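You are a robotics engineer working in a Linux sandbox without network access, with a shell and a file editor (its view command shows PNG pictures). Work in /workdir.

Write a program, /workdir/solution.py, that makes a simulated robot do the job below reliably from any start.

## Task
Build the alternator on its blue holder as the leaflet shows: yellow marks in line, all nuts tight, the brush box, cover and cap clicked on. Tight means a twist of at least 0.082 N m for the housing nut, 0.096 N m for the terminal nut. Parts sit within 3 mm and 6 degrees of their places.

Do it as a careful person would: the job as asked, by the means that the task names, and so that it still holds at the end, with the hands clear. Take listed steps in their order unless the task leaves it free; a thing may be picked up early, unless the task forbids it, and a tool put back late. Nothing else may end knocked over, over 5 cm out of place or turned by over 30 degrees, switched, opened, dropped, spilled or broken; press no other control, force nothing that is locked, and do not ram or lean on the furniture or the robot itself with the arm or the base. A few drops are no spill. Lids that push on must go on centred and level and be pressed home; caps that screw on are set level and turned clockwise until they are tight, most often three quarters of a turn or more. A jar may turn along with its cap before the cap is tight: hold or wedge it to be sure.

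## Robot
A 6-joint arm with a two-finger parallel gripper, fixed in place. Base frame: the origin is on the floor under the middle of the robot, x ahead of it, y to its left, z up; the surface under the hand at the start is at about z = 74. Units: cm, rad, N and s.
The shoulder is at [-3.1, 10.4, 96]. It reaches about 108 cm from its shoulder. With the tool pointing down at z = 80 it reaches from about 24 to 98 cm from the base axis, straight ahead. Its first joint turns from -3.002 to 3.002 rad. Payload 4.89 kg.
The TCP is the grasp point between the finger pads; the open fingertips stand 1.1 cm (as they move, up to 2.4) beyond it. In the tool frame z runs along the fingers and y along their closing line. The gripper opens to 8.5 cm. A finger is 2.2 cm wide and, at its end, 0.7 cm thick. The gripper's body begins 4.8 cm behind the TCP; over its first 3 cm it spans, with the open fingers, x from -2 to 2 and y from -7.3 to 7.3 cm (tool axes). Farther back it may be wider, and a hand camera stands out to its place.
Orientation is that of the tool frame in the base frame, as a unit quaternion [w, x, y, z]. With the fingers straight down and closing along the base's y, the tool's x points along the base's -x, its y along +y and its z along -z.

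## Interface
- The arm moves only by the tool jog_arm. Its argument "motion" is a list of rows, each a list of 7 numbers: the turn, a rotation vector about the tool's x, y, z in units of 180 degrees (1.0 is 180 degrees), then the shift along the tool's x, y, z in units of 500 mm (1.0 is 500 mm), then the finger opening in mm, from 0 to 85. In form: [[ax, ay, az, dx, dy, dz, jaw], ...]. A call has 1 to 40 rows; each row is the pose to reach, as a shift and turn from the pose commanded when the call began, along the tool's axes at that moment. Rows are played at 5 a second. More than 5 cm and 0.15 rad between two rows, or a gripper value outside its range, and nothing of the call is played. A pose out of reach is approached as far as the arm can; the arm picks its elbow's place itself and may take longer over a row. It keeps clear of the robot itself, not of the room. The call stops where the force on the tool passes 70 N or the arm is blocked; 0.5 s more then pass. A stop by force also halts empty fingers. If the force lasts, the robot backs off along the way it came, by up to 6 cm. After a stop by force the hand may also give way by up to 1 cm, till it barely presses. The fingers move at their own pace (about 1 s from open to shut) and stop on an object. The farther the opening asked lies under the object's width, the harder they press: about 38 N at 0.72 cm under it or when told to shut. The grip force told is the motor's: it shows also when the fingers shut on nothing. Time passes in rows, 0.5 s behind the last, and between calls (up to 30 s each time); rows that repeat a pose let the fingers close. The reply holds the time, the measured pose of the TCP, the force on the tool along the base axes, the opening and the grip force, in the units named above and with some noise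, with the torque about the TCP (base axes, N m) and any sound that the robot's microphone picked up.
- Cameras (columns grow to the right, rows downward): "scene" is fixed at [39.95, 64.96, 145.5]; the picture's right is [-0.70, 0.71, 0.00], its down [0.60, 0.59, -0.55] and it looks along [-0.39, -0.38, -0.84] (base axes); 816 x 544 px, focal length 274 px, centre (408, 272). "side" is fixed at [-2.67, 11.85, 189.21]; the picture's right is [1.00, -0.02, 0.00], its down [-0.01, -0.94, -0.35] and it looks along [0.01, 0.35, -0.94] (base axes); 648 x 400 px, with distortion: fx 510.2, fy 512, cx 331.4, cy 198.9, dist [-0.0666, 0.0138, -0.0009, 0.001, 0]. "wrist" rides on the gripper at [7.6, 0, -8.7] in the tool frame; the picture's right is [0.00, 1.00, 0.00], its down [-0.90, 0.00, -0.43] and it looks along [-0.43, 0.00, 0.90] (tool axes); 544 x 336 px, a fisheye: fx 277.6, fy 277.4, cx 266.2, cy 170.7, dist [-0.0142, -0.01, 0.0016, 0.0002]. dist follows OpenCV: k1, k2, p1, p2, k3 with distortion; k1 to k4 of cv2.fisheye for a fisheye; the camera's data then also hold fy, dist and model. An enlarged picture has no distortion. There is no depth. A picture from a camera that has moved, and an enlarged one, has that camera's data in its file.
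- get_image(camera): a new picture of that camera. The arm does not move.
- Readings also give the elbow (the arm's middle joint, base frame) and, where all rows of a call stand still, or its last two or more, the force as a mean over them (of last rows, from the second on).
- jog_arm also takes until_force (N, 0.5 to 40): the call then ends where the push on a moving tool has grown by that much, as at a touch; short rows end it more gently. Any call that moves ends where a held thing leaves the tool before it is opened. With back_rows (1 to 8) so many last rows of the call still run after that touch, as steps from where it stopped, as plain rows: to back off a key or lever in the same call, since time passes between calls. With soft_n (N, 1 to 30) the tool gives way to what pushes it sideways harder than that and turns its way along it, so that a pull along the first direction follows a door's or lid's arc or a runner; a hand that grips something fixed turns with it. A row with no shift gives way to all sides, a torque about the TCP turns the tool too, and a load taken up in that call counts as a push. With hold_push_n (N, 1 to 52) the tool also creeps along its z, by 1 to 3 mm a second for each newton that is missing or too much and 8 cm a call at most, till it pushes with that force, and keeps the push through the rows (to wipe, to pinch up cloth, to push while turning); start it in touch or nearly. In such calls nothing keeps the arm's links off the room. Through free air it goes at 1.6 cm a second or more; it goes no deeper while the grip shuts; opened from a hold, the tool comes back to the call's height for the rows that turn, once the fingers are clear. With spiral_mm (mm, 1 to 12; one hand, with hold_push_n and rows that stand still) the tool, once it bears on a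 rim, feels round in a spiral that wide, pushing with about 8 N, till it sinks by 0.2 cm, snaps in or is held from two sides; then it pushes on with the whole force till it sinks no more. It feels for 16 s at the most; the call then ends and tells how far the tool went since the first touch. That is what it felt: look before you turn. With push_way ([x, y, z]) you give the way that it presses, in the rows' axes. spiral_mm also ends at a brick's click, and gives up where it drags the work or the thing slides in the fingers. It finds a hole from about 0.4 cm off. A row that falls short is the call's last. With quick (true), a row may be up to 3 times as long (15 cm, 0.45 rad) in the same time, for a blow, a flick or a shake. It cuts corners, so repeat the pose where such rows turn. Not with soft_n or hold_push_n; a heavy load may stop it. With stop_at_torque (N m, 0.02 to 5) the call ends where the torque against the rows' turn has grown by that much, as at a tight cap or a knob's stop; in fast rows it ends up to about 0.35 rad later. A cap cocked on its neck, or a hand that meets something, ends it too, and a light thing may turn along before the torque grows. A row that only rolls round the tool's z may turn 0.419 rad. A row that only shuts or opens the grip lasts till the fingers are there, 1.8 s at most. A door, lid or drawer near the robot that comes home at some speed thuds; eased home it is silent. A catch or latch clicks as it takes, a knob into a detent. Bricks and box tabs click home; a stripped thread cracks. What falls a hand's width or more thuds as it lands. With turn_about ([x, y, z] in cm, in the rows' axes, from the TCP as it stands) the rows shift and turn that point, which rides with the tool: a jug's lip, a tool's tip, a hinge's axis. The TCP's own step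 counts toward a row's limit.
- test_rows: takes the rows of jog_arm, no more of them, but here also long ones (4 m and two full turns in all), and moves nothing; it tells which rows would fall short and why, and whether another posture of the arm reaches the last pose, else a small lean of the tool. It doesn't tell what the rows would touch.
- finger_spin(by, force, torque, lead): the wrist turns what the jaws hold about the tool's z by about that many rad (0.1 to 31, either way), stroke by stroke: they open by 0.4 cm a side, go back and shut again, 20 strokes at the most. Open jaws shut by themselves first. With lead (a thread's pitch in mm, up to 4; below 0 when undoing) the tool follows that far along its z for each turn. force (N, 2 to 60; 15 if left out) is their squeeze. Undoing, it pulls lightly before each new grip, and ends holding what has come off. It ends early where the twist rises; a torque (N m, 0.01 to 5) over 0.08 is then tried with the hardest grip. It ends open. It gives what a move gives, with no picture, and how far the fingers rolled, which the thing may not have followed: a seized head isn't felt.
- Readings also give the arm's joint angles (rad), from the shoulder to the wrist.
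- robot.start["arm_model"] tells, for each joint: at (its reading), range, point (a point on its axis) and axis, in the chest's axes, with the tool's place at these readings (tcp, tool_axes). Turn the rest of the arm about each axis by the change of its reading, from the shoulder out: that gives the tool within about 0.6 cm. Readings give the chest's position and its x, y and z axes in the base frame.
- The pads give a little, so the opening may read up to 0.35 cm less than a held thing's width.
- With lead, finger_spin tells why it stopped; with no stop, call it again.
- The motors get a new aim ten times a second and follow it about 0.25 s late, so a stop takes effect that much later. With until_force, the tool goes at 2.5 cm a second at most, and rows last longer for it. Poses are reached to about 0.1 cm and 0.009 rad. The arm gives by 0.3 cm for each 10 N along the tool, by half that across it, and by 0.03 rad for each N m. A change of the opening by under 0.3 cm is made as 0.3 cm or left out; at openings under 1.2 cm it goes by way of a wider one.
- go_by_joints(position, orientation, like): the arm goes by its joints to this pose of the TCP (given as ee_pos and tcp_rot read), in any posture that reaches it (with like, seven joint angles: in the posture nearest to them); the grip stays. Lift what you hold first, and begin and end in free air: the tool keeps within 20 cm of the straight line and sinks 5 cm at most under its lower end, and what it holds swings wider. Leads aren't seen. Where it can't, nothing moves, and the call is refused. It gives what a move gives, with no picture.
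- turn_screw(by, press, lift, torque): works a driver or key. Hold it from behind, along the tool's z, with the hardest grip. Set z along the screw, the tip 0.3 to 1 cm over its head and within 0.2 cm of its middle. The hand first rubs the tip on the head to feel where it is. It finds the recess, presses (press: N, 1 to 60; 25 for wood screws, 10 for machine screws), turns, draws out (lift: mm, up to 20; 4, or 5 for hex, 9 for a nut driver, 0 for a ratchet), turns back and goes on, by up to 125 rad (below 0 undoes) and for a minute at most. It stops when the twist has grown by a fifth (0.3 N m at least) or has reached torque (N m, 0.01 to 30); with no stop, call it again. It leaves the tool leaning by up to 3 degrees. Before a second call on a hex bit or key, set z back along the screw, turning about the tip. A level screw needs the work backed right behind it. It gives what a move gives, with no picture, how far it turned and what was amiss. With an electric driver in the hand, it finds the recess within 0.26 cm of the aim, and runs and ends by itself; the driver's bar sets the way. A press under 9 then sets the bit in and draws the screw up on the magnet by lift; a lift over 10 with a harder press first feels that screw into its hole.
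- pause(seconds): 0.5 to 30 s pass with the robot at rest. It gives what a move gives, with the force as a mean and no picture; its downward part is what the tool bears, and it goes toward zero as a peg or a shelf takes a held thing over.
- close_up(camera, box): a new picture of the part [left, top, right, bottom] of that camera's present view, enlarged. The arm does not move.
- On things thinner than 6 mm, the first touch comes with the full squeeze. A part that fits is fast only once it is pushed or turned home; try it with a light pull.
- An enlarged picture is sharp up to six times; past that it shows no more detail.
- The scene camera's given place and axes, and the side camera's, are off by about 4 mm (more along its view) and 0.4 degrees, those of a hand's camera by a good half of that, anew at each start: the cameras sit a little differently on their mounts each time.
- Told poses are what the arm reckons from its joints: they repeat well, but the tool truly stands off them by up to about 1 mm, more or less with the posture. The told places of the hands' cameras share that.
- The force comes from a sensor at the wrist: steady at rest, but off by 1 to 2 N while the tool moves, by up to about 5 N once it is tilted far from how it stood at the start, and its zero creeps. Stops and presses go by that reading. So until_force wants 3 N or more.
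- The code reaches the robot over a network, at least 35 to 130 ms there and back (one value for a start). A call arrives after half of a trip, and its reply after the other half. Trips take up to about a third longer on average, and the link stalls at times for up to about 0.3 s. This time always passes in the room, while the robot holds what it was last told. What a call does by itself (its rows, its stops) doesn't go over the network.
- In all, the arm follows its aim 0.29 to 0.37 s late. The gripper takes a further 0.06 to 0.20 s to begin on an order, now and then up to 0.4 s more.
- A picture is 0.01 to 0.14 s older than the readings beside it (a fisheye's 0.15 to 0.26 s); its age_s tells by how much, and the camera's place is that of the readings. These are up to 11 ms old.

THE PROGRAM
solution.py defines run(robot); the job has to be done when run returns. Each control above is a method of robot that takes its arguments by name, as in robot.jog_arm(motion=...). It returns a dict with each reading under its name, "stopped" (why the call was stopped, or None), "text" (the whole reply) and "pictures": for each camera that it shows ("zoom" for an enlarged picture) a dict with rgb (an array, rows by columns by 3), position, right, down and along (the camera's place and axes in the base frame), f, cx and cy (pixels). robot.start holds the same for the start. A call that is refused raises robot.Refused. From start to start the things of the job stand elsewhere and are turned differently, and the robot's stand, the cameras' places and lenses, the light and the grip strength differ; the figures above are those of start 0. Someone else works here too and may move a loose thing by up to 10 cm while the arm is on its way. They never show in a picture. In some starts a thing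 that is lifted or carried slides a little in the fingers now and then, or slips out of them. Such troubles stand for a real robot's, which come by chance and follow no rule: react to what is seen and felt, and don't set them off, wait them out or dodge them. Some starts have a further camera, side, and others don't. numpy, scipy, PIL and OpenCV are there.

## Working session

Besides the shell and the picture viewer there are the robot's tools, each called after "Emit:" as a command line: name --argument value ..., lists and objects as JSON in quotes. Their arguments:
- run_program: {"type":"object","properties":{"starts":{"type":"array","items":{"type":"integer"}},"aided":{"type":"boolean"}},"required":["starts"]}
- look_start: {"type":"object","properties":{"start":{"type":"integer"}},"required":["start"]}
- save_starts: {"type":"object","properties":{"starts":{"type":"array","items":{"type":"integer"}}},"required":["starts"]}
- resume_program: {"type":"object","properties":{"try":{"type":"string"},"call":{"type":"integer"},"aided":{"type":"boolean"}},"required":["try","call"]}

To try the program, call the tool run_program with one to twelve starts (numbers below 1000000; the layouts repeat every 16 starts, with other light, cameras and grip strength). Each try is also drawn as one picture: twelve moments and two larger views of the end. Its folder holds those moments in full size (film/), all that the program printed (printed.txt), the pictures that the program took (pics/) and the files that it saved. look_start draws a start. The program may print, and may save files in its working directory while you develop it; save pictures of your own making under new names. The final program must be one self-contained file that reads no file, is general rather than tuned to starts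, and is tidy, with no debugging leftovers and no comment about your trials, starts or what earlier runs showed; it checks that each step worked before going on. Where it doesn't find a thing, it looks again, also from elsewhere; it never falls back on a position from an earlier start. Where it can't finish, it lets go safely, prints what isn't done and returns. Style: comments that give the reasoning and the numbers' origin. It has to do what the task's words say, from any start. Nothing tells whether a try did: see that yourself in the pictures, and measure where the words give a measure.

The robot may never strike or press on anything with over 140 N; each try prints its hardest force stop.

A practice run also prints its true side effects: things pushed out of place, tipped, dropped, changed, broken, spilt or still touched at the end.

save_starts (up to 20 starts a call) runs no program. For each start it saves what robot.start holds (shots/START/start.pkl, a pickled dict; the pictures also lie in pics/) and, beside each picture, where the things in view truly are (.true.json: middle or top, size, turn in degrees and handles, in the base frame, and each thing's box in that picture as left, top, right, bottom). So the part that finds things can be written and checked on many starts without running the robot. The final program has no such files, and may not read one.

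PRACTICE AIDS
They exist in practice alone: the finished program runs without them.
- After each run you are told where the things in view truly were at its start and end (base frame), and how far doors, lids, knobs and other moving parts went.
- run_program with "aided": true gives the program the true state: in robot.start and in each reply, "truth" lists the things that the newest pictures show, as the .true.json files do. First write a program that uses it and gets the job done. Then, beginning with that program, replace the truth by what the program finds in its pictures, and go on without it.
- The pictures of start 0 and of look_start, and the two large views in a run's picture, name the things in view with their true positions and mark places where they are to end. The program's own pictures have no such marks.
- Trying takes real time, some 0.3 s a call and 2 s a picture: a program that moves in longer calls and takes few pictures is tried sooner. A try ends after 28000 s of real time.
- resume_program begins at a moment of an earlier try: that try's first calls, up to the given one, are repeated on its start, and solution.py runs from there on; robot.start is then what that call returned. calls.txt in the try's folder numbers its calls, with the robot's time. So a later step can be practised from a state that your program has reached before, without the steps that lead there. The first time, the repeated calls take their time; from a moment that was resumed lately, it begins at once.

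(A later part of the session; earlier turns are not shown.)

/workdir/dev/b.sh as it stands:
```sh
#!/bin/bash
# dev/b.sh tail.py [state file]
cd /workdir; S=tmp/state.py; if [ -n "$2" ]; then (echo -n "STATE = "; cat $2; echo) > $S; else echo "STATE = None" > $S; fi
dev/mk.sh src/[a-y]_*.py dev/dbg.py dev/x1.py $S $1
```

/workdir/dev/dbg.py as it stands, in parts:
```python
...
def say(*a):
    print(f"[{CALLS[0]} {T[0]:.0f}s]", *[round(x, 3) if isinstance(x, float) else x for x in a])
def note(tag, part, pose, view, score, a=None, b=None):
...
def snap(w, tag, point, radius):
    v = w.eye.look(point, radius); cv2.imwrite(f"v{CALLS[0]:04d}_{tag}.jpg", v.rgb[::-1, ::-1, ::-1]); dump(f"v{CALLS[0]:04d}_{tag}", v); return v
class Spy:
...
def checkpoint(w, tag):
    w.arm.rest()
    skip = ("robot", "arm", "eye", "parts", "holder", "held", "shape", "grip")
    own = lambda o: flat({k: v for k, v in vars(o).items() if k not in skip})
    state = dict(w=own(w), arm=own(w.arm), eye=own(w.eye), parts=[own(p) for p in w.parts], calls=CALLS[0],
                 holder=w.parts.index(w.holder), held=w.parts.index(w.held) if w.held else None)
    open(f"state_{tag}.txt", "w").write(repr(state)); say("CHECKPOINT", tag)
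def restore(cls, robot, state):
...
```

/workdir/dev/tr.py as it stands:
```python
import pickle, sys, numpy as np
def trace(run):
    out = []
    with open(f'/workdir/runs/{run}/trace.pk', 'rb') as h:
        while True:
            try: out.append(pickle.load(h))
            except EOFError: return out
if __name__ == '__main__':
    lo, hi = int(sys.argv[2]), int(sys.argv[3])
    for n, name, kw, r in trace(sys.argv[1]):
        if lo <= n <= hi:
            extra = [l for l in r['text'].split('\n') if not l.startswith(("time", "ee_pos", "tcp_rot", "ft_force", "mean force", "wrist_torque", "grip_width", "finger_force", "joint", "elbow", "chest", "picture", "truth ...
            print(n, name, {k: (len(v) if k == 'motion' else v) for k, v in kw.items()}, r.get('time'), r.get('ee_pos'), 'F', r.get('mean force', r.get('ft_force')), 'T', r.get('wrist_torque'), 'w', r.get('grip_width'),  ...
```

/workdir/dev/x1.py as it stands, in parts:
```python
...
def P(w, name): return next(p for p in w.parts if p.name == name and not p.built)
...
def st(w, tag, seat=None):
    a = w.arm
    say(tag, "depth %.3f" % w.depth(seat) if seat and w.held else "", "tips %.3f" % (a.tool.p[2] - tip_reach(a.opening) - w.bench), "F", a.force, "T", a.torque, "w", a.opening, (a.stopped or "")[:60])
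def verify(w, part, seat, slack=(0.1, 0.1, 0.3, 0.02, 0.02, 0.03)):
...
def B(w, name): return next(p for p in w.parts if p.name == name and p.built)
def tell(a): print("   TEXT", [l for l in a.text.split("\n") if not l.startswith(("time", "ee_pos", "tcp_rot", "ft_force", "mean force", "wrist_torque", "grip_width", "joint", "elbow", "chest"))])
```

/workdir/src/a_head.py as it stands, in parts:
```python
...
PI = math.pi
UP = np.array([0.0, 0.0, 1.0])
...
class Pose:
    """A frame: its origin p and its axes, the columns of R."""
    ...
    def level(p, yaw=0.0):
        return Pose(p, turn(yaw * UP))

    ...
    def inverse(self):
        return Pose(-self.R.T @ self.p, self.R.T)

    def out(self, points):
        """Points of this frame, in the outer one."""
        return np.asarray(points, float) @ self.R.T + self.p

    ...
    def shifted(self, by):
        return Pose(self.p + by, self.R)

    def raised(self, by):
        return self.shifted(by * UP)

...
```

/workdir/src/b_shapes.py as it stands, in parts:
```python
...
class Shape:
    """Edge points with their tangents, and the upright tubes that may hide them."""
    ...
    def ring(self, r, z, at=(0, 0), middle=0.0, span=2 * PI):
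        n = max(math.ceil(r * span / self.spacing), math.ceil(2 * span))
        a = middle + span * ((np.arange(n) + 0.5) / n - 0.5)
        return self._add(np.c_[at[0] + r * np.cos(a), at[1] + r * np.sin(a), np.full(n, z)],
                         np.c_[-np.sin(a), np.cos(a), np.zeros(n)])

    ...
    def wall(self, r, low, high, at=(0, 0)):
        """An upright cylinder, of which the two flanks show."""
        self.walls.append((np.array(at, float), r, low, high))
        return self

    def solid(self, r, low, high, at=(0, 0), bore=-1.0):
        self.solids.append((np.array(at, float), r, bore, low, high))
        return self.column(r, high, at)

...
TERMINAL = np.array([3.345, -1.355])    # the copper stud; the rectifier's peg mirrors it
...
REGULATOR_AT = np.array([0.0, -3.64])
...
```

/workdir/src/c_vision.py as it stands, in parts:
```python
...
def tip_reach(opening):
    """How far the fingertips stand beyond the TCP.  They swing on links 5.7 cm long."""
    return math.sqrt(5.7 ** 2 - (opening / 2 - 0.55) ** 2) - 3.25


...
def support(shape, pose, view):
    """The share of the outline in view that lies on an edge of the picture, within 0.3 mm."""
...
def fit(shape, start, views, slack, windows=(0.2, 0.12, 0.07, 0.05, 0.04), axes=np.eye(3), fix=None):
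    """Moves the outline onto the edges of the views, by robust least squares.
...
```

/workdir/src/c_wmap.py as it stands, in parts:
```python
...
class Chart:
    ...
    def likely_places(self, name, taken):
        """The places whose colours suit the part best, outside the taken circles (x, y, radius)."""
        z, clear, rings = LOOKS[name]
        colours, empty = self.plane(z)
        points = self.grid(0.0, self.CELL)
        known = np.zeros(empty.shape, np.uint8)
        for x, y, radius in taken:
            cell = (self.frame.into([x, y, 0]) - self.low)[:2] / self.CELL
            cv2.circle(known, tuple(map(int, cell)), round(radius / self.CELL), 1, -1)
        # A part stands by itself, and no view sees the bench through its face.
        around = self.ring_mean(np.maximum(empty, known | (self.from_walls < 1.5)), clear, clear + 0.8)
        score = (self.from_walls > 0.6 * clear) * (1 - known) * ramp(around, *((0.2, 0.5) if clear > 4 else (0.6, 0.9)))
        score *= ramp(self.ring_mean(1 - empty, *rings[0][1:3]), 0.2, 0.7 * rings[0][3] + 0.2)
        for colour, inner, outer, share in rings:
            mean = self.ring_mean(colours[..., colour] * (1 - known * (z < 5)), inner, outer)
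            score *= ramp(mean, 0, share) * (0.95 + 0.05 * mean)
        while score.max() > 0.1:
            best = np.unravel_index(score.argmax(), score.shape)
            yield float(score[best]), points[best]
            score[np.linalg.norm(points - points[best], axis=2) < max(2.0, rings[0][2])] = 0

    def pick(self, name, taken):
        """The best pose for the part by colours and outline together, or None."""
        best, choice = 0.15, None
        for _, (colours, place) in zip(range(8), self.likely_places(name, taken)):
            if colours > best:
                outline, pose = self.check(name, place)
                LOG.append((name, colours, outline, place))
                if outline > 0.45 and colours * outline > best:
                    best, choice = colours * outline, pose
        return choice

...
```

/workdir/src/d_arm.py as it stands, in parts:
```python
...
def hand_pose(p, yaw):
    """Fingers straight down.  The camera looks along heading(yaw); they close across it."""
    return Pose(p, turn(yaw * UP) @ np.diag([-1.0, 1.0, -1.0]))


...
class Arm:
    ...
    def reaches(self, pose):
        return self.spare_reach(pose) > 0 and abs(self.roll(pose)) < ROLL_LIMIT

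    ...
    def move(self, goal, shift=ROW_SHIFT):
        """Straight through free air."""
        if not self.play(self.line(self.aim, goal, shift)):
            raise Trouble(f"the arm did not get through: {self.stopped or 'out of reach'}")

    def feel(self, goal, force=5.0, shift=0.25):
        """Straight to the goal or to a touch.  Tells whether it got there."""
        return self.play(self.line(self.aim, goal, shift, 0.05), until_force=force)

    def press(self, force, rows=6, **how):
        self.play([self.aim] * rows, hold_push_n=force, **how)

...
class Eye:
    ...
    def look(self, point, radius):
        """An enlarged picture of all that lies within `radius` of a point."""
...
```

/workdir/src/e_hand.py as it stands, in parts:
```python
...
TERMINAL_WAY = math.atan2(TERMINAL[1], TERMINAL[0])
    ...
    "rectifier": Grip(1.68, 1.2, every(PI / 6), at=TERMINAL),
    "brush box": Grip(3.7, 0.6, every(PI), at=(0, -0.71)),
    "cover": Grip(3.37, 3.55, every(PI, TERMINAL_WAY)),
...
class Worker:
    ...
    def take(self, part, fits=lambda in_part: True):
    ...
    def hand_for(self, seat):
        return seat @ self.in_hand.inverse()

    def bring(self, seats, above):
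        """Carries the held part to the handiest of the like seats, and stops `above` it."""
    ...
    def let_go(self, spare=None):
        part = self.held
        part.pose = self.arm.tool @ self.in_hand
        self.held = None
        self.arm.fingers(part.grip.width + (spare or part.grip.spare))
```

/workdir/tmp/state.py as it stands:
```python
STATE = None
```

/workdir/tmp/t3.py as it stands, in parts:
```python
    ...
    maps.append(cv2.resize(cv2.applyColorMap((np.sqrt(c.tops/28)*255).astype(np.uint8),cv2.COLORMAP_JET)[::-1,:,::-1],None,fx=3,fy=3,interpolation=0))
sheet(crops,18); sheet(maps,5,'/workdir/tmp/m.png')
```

View /workdir/tmp/leaf.png

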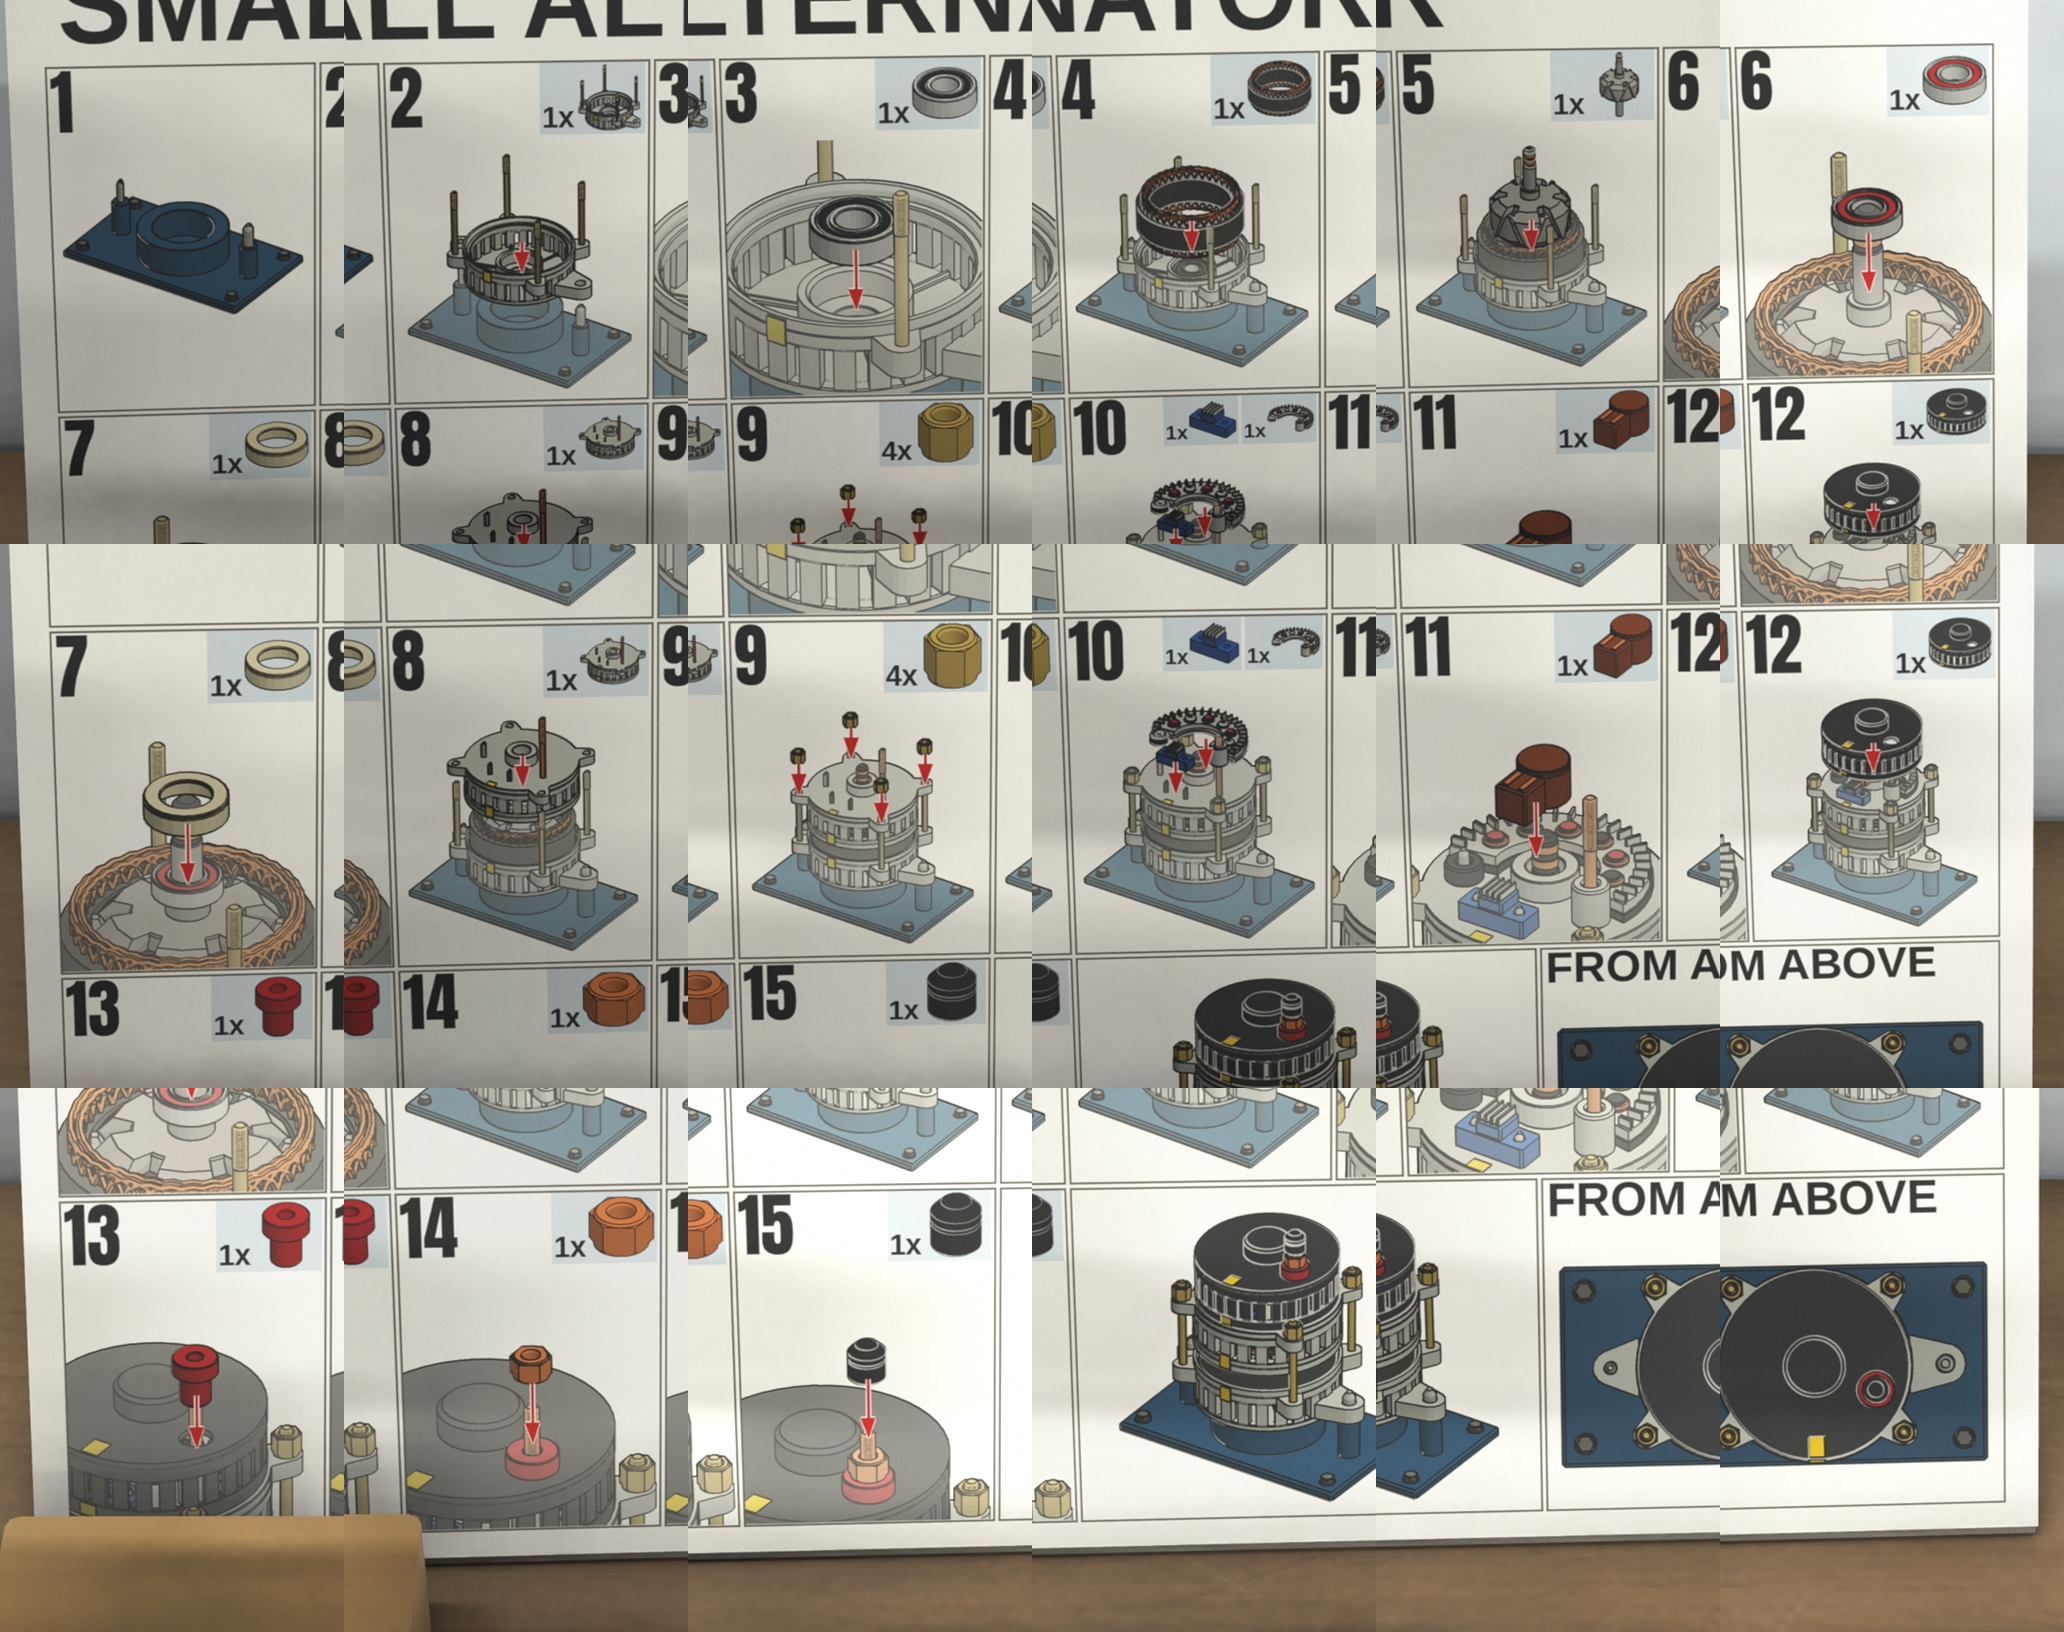

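```bash
cd /workdir
cp dev/r1.py dev/survey_tail.py
sed -i 's/"brush box": Grip(3.7, 0.6,/"brush box": Grip(3.7, 1.0,/' src/e_hand.py
cat > dev/r1.py <<'EOF'
def stud_shape(r, tip):
    return Shape(0.06, 0).ring(tip, 0.0).wall(r, -1.3, -0.2).solid(r, -1.5, -0.1)
def sight(w, shape, pose, tag):
    v = w.eye.look(pose.out(shape.points.mean(0)), 1.5)
    q = fit(shape, pose, [v], (0.2, 0.2, 0.02, 0, 0, 0))
    class P_: pass
    p = P_(); p.name = "stud"; p.shape = shape
    note(tag, p, q, v, support(shape, q, v)); say("  stud off by", q.p - pose.p)
    return q
def down(w, seat, tag, force=6, by=0.6):
    a = w.arm
    a.feel(w.hand_for(seat).raised(-by), force); st(w, tag, seat)
def push(w, p, z, yaw, force):
    a = w.arm
    hand = hand_pose(p * [1, 1, 0] + (z + tip_reach(0)) * UP, yaw)
    a.move(a.aim.raised(2.5)); a.jaw = 0; a.move(hand.raised(1.5)); a.feel(hand.raised(-1), 4); st(w, "touch")
    a.press(force, 10); st(w, "pushed"); tell(a); a.move(a.aim.raised(3))
def hyaw(a): return Pose(R=a.tool.R * [-1, 1, -1]).yaw
def run(robot):
    robot = Spy(robot); w = restore(Worker, robot, STATE); a = w.arm
    sr = B(w, "slip ring housing"); S = Pose.level(sr.pose.p, sr.pose.yaw)
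    on = lambda z, at=(0, 0): S @ Pose((at[0], at[1], z))
    p = P(w, "regulator"); take(w, p)
    seat = w.bring([on(3.55, REGULATOR_AT) @ Pose.level((0, 0, 0), k) for k in (0, PI)], 1.8); snap(w, "hover", seat.p + UP, 3)
    down(w, seat, "reg"); snap(w, "down", seat.p + UP, 3); w.let_go(); verify(w, p, seat)
    p = P(w, "rectifier"); seat = on(3.55)
    take(w, p, fits=lambda h: a.reaches(seat @ h))
    w.bring([seat], 7.5); T_ = sight(w, stud_shape(.284, .21), on(10.0, TERMINAL), "term")
    seat = seat.shifted((T_.p - on(10.0, TERMINAL).p) * [1, 1, 0]); a.move(w.hand_for(seat).raised(7.2))
    down(w, seat, "rect"); snap(w, "down", seat.p + UP, 6); w.let_go(); a.move(a.aim.raised(6)); verify(w, p, seat)
    checkpoint(w, "rect")
    p = P(w, "brush box"); seat = on(4.62)
    take(w, p, fits=lambda h: a.reaches(seat @ h))
    w.bring([seat], 3.0); snap(w, "hover", seat.p + UP, 3.5)
    down(w, seat, "brush"); snap(w, "down", seat.p + UP, 3.5); a.press(20, 10); st(w, "pressed", seat); tell(a); snap(w, "pressed", seat.p + UP, 3.5)
    a.move(a.aim.raised(0.6)); w.let_go(0.8); push(w, seat.p, seat.p[2] + 1.9, hyaw(a), 32); verify(w, p, seat)
    checkpoint(w, "brush")
    p = P(w, "cover"); seat = on(3.55)
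    take(w, p, fits=lambda h: a.reaches(seat @ h))
    w.bring([seat], 5.0); snap(w, "hover", seat.p + 3 * UP, 7)
    down(w, seat, "cover"); snap(w, "down", seat.p + 3 * UP, 7); a.press(32, 12); st(w, "pressed", seat); tell(a)
    a.move(a.aim.raised(0.9)); w.let_go(); push(w, seat.p, seat.p[2] + 4.63, hyaw(a), 35); verify(w, p, seat)
    checkpoint(w, "cover")
    p = P(w, "bush"); seat = on(5.42, TERMINAL); take(w, p)
    w.bring([seat @ Pose.level((0, 0, 0), k) for k in [hyaw(a) * 0 + S.yaw * 0 + TERMINAL_WAY - Pose(R=w.in_hand.inverse().R * [-1, 1, -1]).yaw + j for j in (0, PI)]], 6.5)
    seat = Pose(seat.p, (a.aim @ w.in_hand).R)
    T_ = sight(w, stud_shape(.284, .21), on(10.0, TERMINAL), "term"); seat.p[:2] = T_.p[:2]; a.move(w.hand_for(seat).raised(5.2))
    down(w, seat, "bush"); snap(w, "down", seat.p + 2 * UP, 3); w.let_go(); a.move(a.aim.raised(3)); verify(w, p, seat)
    checkpoint(w, "bush")
    p = P(w, "terminal nut"); seat = Pose(T_.p * [1, 1, 0] + (B(w, "bush").pose.p[2] + 2.325) * UP, S.R); take(w, p)
    seat = w.bring([seat @ Pose.level((0, 0, 0), k) for k in [TERMINAL_WAY - Pose(R=w.in_hand.inverse().R * [-1, 1, -1]).yaw + j for j in (0, PI)]], 3.8)
    T_ = sight(w, stud_shape(.284, .21), on(10.0, TERMINAL), "term"); seat.p[:2] = T_.p[:2]; a.move(w.hand_for(seat).raised(2.8))
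    down(w, seat, "tnut", 5); snap(w, "down", seat.p + UP, 2.5)
    checkpoint(w, "tnut")
EOF
dev/b.sh dev/r1.py runs/015_start0/state_sr.txt; cat tmp/t3.log | head -3
```

```text
(no output)
```

Emit:
resume_program --try "015_start0" --call 188 --aided true

```text
start 0: the program crashed; ended at 470 s after 102 calls; force stops 0; side effects: none; picture: runs/020_start0/film.png
truly, at the start (base frame, cm): drive end housing middle [1.6, 38.5, 78.9], turned 67.0 degrees; large bearing middle [8.3, 68.2, 74.5], turned 77.0 degrees; wound stator middle [-17.7, 52.4, 76.2], turned 0.0 degrees; small rotor middle [-31.0, 52.9, 80.9], turned -44.0 degrees; small bearing middle [33.8, 35.9, 74.4], turned 52.0 degrees; bearing sleeve middle [-11.9, 36.3, 74.5], turned 49.0 degrees; slip ring housing middle [-37.2, 73.3, 79.0], turned -137.0 degrees; small rectifier middle [28.1, 54.9, 75.0], turned -149.0 degrees; blue regulator middle [15.6, 44.1, 75.0], turned 48.0 degrees; terminal bush middle [12.7, 58.7, 75.2], turned -32.0 degrees; housing nut middle [17.0, 33.1, 74.5], turned 56.0 degrees; housing nut middle [15.8, 50.9, 74.5], turned 43.0 degrees; housing nut middle [35.4, 74.1, 74.5], turned -45.0 degrees; housing nut middle [25.9, 47.2, 74.5], turned -178.0 degrees; brush box middle [37.9, 61.5, 75.0], turned -144.0 degrees; end cover middle [32.4, 83.1, 76.3], turned 171.0 degrees
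truly, at the end (base frame, cm): drive end housing middle [2.8, 56.7, 82.5], turned 0.0 degrees; wound stator middle [2.6, 56.7, 81.8], turned 0.0 degrees; small rotor middle [2.6, 56.7, 81.9], turned -64.0 degrees; slip ring housing middle [2.6, 56.7, 87.5], turned 0.0 degrees; small rectifier middle [2.7, 58.0, 87.1], turned 0.0 degrees; blue regulator middle [2.6, 53.1, 87.1], turned 0.0 degrees; terminal bush middle [12.7, 58.7, 75.2], turned -32.0 degrees; housing nut middle [15.8, 50.9, 74.5], turned 43.0 degrees; housing nut middle [35.4, 74.1, 74.5], turned -45.0 degrees; housing nut middle [25.9, 47.2, 74.5], turned -178.0 degrees; brush box middle [2.6, 56.0, 88.2], turned -1.0 degrees; end cover middle [41.5, 80.7, 76.3], turned 172.0 degrees; terminal nut middle [19.8, 53.9, 74.4], turned 24.0 degrees; terminal cap middle [28.0, 40.5, 74.7], turned 24.0 degrees; alternator leaflet middle [1.5, 82.8, 87.3], turned 2.0 degrees; planet carrier middle [57.5, 66.7, 78.3], turned 0.0 degrees
ud [ 6.049 55.374 92.448] 0.002 tilt 0.000 sup 0.65 
[226 383s]   stud off by [ 0.085 -0.     0.001]
[228 391s] rect depth 0.118 tips 13.261 F [-0.1 -0.7  0.5] T [ 0.05 -0.01  0.04] w 1.68 stopped in row 32: the force on the tool changed by as much 
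[237 400s] ver0 rectifier [ 2.66 56.76 86.14] 0.007 tilt 0.002 sup 0.76 
[237 400s] ver1 rectifier [ 2.66 56.76 86.14] 0.007 tilt 0.002 sup 0.78 
[237 400s]   in holder frame [ 0.13   0.023 12.074]
[238 401s] CHECKPOINT rect
[241 407s] look brush box [38.359 60.996 74.016] -2.501 tilt 0.000 sup 0.91 
[244 414s] gripped brush box 3.68 [-0.04  0.26 -0.05] [-0.025  0.015  0.024]
[245 414s] grip brush box [38.345 61.039 74.013] -2.489 tilt 0.002 sup 0.92 d=[-0.014  0.044  0.004] r=[ 0.    -0.002 -0.012]
[249 422s] hand brush box [ 2.658 56.741 91.065] 0.001 tilt 0.006 sup 0.85 d=[0. 0. 0.] r=[0. 0. 0.]
[252 427s] brush depth 0.266 tips 14.281 F [0.1 0.3 0.1] T [-0.04  0.04  0.02] w 3.68 stopped in row 14: the force on the tool changed by as much 
[254 430s] SOUND heard: snap
[254 430s] pressed depth 0.137 tips 14.151 F [-0.8  -3.73 17.65] T [-0.11  0.08  0.02] w 3.68 
   TEXT ['finger_force: 36.7', 'heard: snap']
[260 437s] touch  tips 15.070 F [-0.4  0.   0.3] T [ 0.02 -0.07  0.01] w 0.0 stopped in row 7: the force on the tool changed by as much a
[261 439s] pushed  tips 14.980 F [-1.32 -6.97 27.6 ] T [-0.19 -0.03  0.01] w 0.0 
   TEXT ['finger_force: 27.9']
[268 446s] ver0 brush box [ 2.602 56.759 87.208] -0.012 tilt 0.013 sup 0.94 
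[268 446s] ver1 brush box [ 2.602 56.759 87.208] -0.012 tilt 0.013 sup 0.89 
[268 446s]   in holder frame [ 0.07   0.024 13.141]
[269 447s] CHECKPOINT brush
[273 453s] look cover [32.385 83.111 74.093] 2.986 tilt 0.000 sup 0.94 
[277 459s] gripped cover 2.61 [-0.15 -0.16 -0.31] [-0.015  0.019  0.012]
[277 459s] TROUBLE the fingers did not get the cover
[283 466s] look cover [34.062 83.482 74.066] 1.432 tilt 0.000 sup 0.06 
[283 466s] TROUBLE the cover is not there
[288 468s] TROUBLE no way for the arm
Traceback (most recent call last):
  File "solution.py", line 1292, in run
    take(w, p, fits=lambda h: a.reaches(seat @ h))
    ~~~~^^^^^^^^^^^^^^^^^^^^^^^^^^^^^^^^^^^^^^^^^^
  File "solution.py", line 1250, in take
    raise Trouble("gave up")
<run_path>.Trouble: gave up
```

```bash
cd /workdir && head -14 runs/020_start0/printed.txt | cut -c1-200; python3 dev/tr.py 020_start0 269 290 | cut -c1-220; cat dev/js.py; python3 dev/js.py 020_start0 5 380 '*'; cat tmp/t3.log | awk '{print $1,$2,$3,$4}' | tr '\n' ';'
```

```text
[192 338s] look regulator [15.614 44.193 74.064] 0.846 tilt 0.000 sup 0.94 
[196 344s] gripped regulator 1.39 [-0.11 -0.44 -0.26] [ 0.036  0.047 -0.002]
[197 344s] grip regulator [15.579 44.191 74.055] 0.846 tilt 0.000 sup 0.84 d=[0.024 0.026 0.009] r=[-0.  0.  0.]
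[202 350s] hand regulator [ 2.594 53.093 88.785] -0.002 tilt 0.004 sup 0.80 d=[0. 0. 0.] r=[0. 0. 0.]
[205 354s] reg depth 0.118 tips 12.325 F [ 0.1 -0.4 -0.2] T [0.06 0.01 0.01] w 1.39 stopped in row 10: the force on the tool changed by as much 
[213 362s] ver0 regulator [ 2.552 53.185 86.122] 0.002 tilt 0.006 sup 0.89 
[213 362s] ver1 regulator [ 2.552 53.185 86.122] 0.002 tilt 0.006 sup 0.75 
[213 362s]   in holder frame [ 0.011 -3.552 12.062]
[216 366s] look rectifier [27.432 56.016 74.035] -2.589 tilt 0.000 sup 0.93 
[219 373s] gripped rectifier 1.68 [ 0.03 -0.19  0.7 ] [0.067 0.026 0.043]
[220 373s] grip rectifier [27.451 56.032 74.037] -2.604 tilt 0.000 sup 0.85 d=[-0.02   0.015 -0.002] r=[-0.     0.     0.015]
[224 382s] hand rectifier [ 2.649 56.86  94.506] -0.001 tilt 0.005 sup 0.82 d=[0. 0. 0.] r=[0. 0. 0.]
[226 383s] term stud [ 6.049 55.374 92.448] 0.002 tilt 0.000 sup 0.65 
[226 383s]   stud off by [ 0.085 -0.     0.001]
269 pause {'seconds': 0.5} 447.2 [5.58, 56.7, 96.49] F [-0.29, -0.38, -0.56] T [0.06, -0.04, 0.01] w 8.53 j7 -1.787 
270 test_rows {'motion': 18} None None F None T None w None j7 0 every row is in reach
271 jog_arm {'motion': 19} 451.8 [29.27, 85.05, 88.7] F [0.1, -0.5, -0.3] T [0.07, 0.01, 0.02] w 8.53 j7 -1.445 
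272 pause {'seconds': 0.5} 452.9 [29.26, 85.05, 88.73] F [0.16, -0.33, -0.18] T [0.02, 0.01, 0.02] w 8.53 j7 -1.445 
273 close_up {'camera': 'wrist', 'box': [176, 8, 356, 188]} None None F None T None w None j7 0 
274 test_rows {'motion': 9} None None F None T None w None j7 0 every row is in reach
275 jog_arm {'motion': 10} 456.1 [32.37, 83.16, 82.13] F [-0.2, 0.3, 0.1] T [-0.04, -0.06, 0.01] w 4.61 j7 -1.496 
276 jog_arm {'motion': 6, 'until_force': 6.0} 457.9 [32.37, 83.13, 79.98] F [0.1, 0.0, 0.0] T [0.0, 0.02, 0.03] w 4.61 j7 -1.496 
277 jog_arm {'motion': 2} 459.4 [32.37, 83.13, 79.99] F [-0.15, -0.16, -0.31] T [0.06, -0.01, 0.03] w 2.61 j7 -1.487 
278 jog_arm {'motion': 2} 460.9 [32.37, 83.13, 79.99] F [-0.16, -0.22, -0.41] T [0.02, -0.04, 0.03] w 4.41 j7 -1.487 
279 jog_arm {'motion': 1} 461.8 [32.37, 83.15, 82.01] F [-0.4, -0.2, -0.5] T [0.02, -0.07, -0.01] w 4.41 j7 -1.487 
280 test_rows {'motion': 9} None None F None T None w None j7 0 every row is in reach
281 jog_arm {'motion': 10} 464.5 [29.24, 84.99, 88.78] F [0.3, -0.1, -0.4] T [0.02, 0.02, 0.03] w 8.47 j7 -1.447 
282 pause {'seconds': 0.5} 465.6 [29.25, 84.99, 88.81] F [0.17, -0.18, -0.46] T [0.04, 0.0, 0.03] w 8.47 j7 -1.447 
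283 close_up {'camera': 'wrist', 'box': [175, 9, 355, 189]} None None F None T None w None j7 0 
284 jog_arm {'motion': 2} 467.1 [29.24, 84.99, 88.81] F [0.21, -0.2, -0.45] T [0.04, 0.03, 0.03] w 8.47 j7 -1.447 
285 jog_arm {'motion': 1} 468.0 [29.26, 84.99, 90.73] F [0.5, 0.1, -1.0] T [-0.01, 0.06, 0.02] w 8.47 j7 -1.447 
286 test_rows {'motion': 18} None None F None T None w None j7 0 would fall short: row 4, 5, 6, 7, 8, 9, 10, 11, 12, 13, 14, 15, 16, 17, 18 (row 4: joint 3 at its end (1 is at the shoulder); short by 1.3 cm and 0.035 rad
287 test_rows {'motion': 18} None None F None T None w None j7 0 would fall short: row 4, 5, 6, 7, 8, 9, 10, 11, 12, 13, 14, 15, 16, 17, 18 (row 4: joint 3 at its end (1 is at the shoulder); short by 1.3 cm and 0.035 rad
288 test_rows {'motion': 18} None None F None T None w None j7 0 would fall short: row 4, 5, 6, 7, 8, 9, 10, 11, 12, 13, 14, 15, 16, 17, 18 (row 4: joint 3 at its end (1 is at the shoulder); short by 1.3 cm and 0.035 rad
289 jog_arm {'motion': 2} 469.4 [29.26, 84.99, 90.73] F [0.41, 0.17, -0.73] T [-0.01, 0.04, 0.01] w 8.47 j7 -1.447 
290 jog_arm {'motion': 1} 470.2 [29.25, 84.96, 92.8] F [-0.3, 0.1, -1.1] T [0.0, -0.05, 0.01] w 8.47 j7 -1.447 
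import sys,glob,cv2,numpy as np,os
# dev/js.py run cols size pattern... : contact sheet of the v*.jpg files of a run
run=sorted(glob.glob(f'/workdir/runs/{int(sys.argv[1]):03d}_*'))[0]; cols,size=int(sys.argv[2]),int(sys.argv[3])
fs=sorted({f for p in (sys.argv[4:] or ['']) for f in glob.glob(f'{run}/v*{p}*.jpg')})
ims=[]
for f in fs:
    im=cv2.imread(f); im=cv2.resize(im,(size,size*im.shape[0]//im.shape[1]),interpolation=cv2.INTER_AREA); im=np.pad(im,((0,max(0,size-im.shape[0])),(0,0),(0,0)))[:size]
    cv2.putText(im,os.path.basename(f)[1:-4],(3,14),0,0.45,(0,255,255),1); ims.append(im)
while len(ims)%cols: ims.append(np.zeros_like(ims[0]))
cv2.imwrite('/workdir/tmp/s.png',np.vstack([np.hstack(ims[i:i+cols]) for i in range(0,len(ims),cols)])); print(len(fs))
0 hous [(0.91, 0.75,;0 term [(0.98, 0.86,;1 hous [(0.99, 0.58,;1 term [(0.99, 0.81,;2 hous [(0.99, 0.72,;2 term [(1.0, 0.83,;3 hous [(0.82, 0.83,;3 term [(0.97, 0.93,;20 hous [(0.98, 0.72,;20 term [(0.97, 0.86,;21 hous [(0.99, 0.73,;21 term [(1.0, 0.93,;22 hous [(0.98, 0.68,;22 term [(0.99, 0.79,;23 hous [(0.93, 0.77,;23 term [(0.99, 0.96,;25 hous [(1.0, 0.68,;25 term [(1.0, 0.76,;26 hous [(0.98, 0.67,;26 term [(0.97, 0.96,;27 hous [(0.85, 0.72,;27 term [(0.98, 0.86,;28 hous [(0.69, 0.78,;28 term [(1.0, 0.74,;29 hous [(1.0, 0.65,;29 term [(0.98, 0.81,;30 hous [(1.0, 0.54,;30 term [(1.0, 0.8,;31 hous [(1.0, 0.65,;31 term [(0.97, 0.86,;Traceback (most recent call last):
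  File "/workdir/dev/js.py", line 3, in <module>
    run=sorted(glob.glob(f'/workdir/runs/{int(sys.argv[1]):03d}_*'))[0]; cols,size=int(sys.argv[2]),int(sys.argv[3])
                                          ~~~^^^^^^^^^^^^^
ValueError: invalid literal for int() with base 10: '020_start0'
```

View /workdir/tmp/s.png

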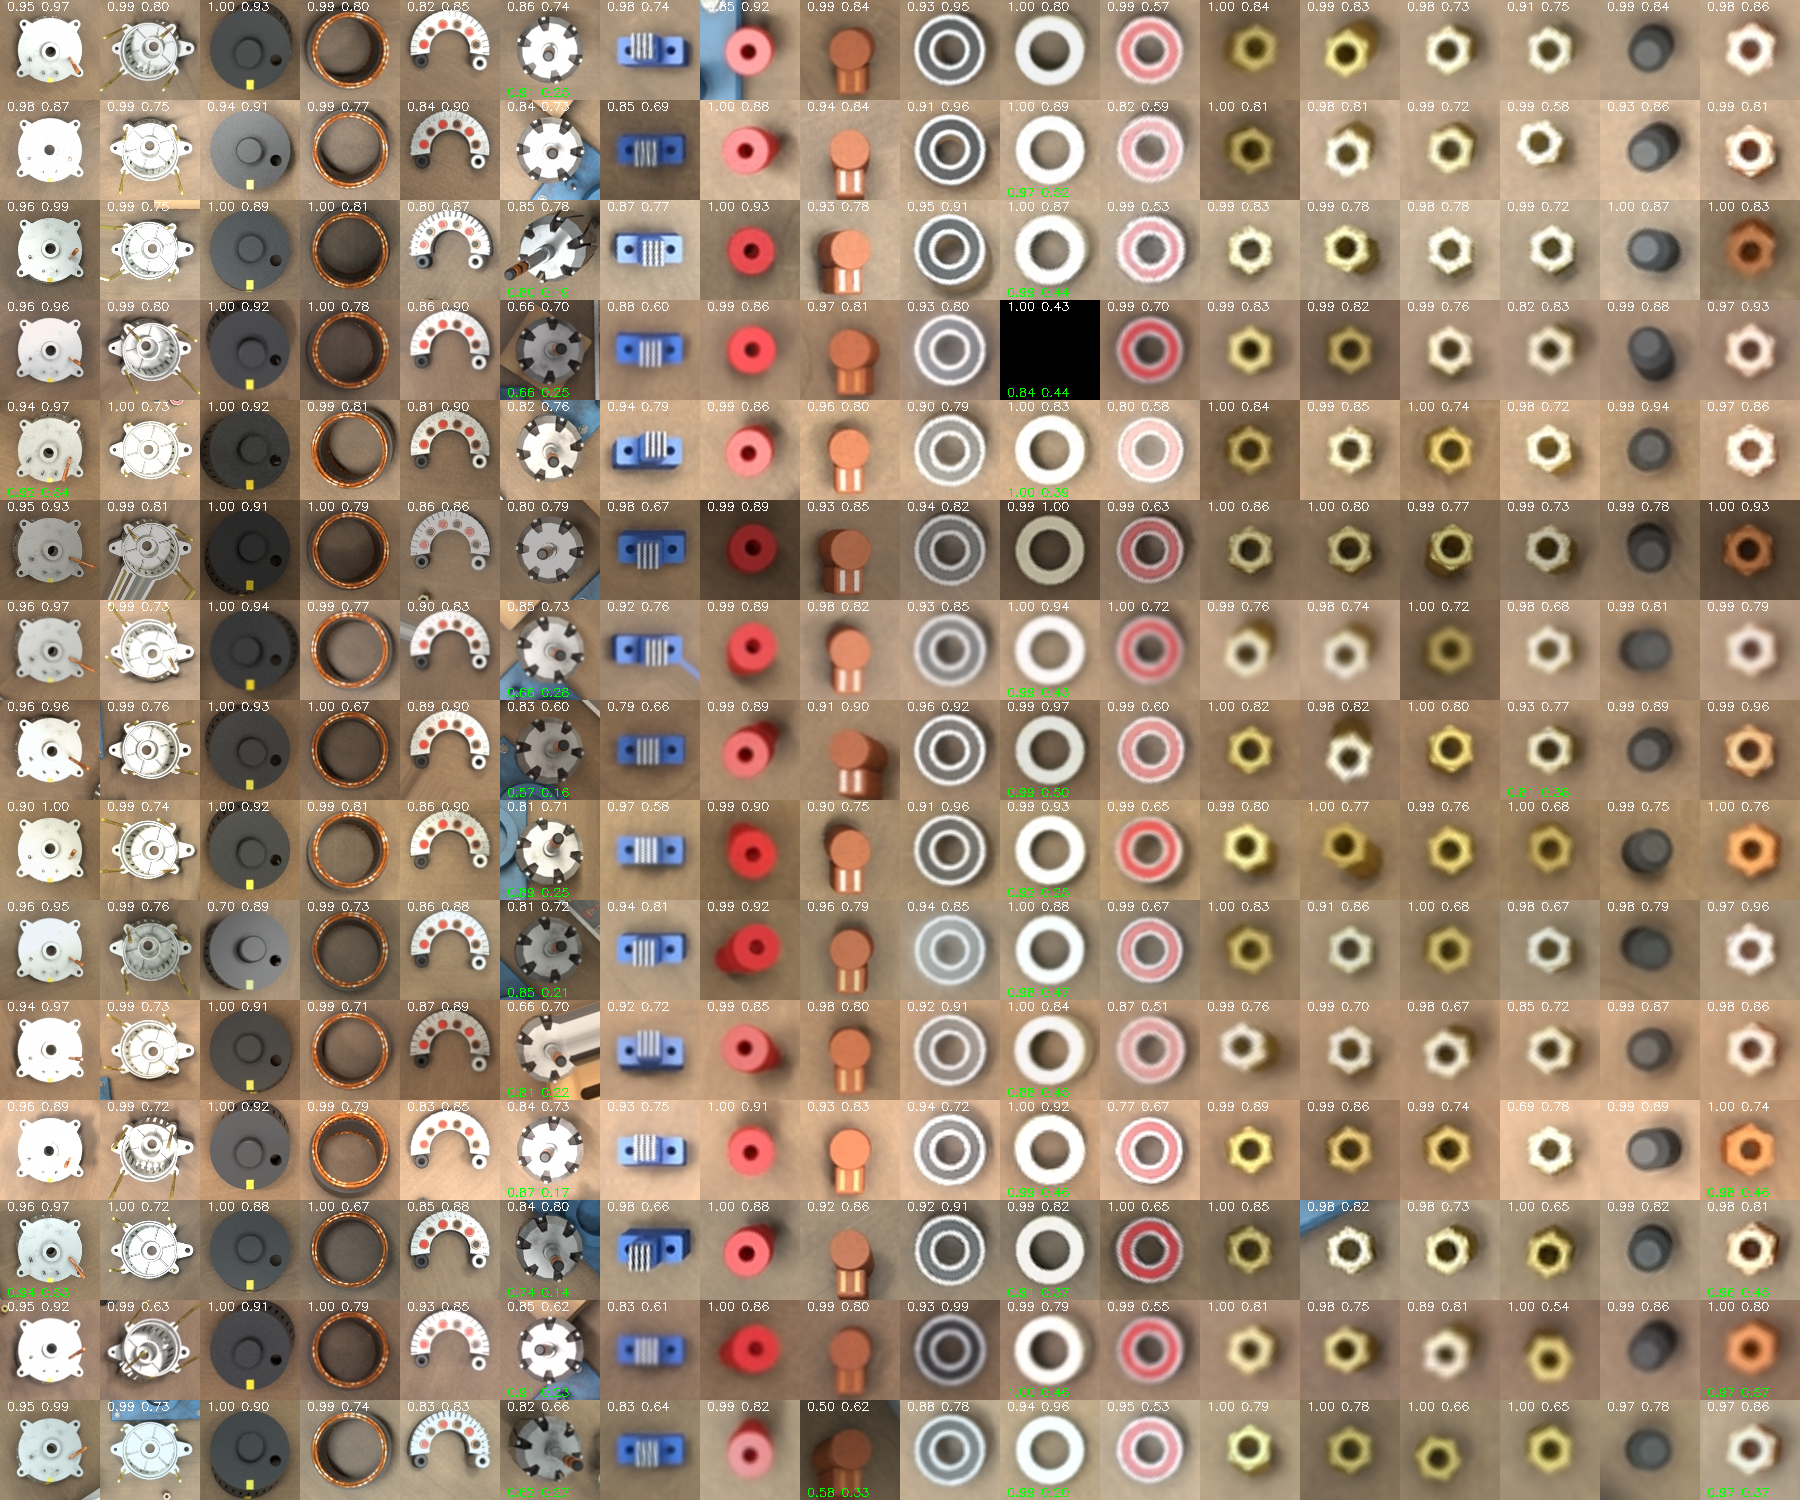

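```bash
cd /workdir && sed -i 's/np.maximum(empty, known | (self.from_walls < 1.5))/np.maximum(np.maximum(empty, known), 0.5 * (self.from_walls < 1.5))/; s/zip(range(8), self.likely/zip(range(12), self.likely/' src/c_wmap.py && sed -i "s#sheet(crops,18)#sheet(crops,18,'/workdir/tmp/d.png')#" tmp/t3.py && python3 dev/js.py 20 5 380
```

```text
24
```

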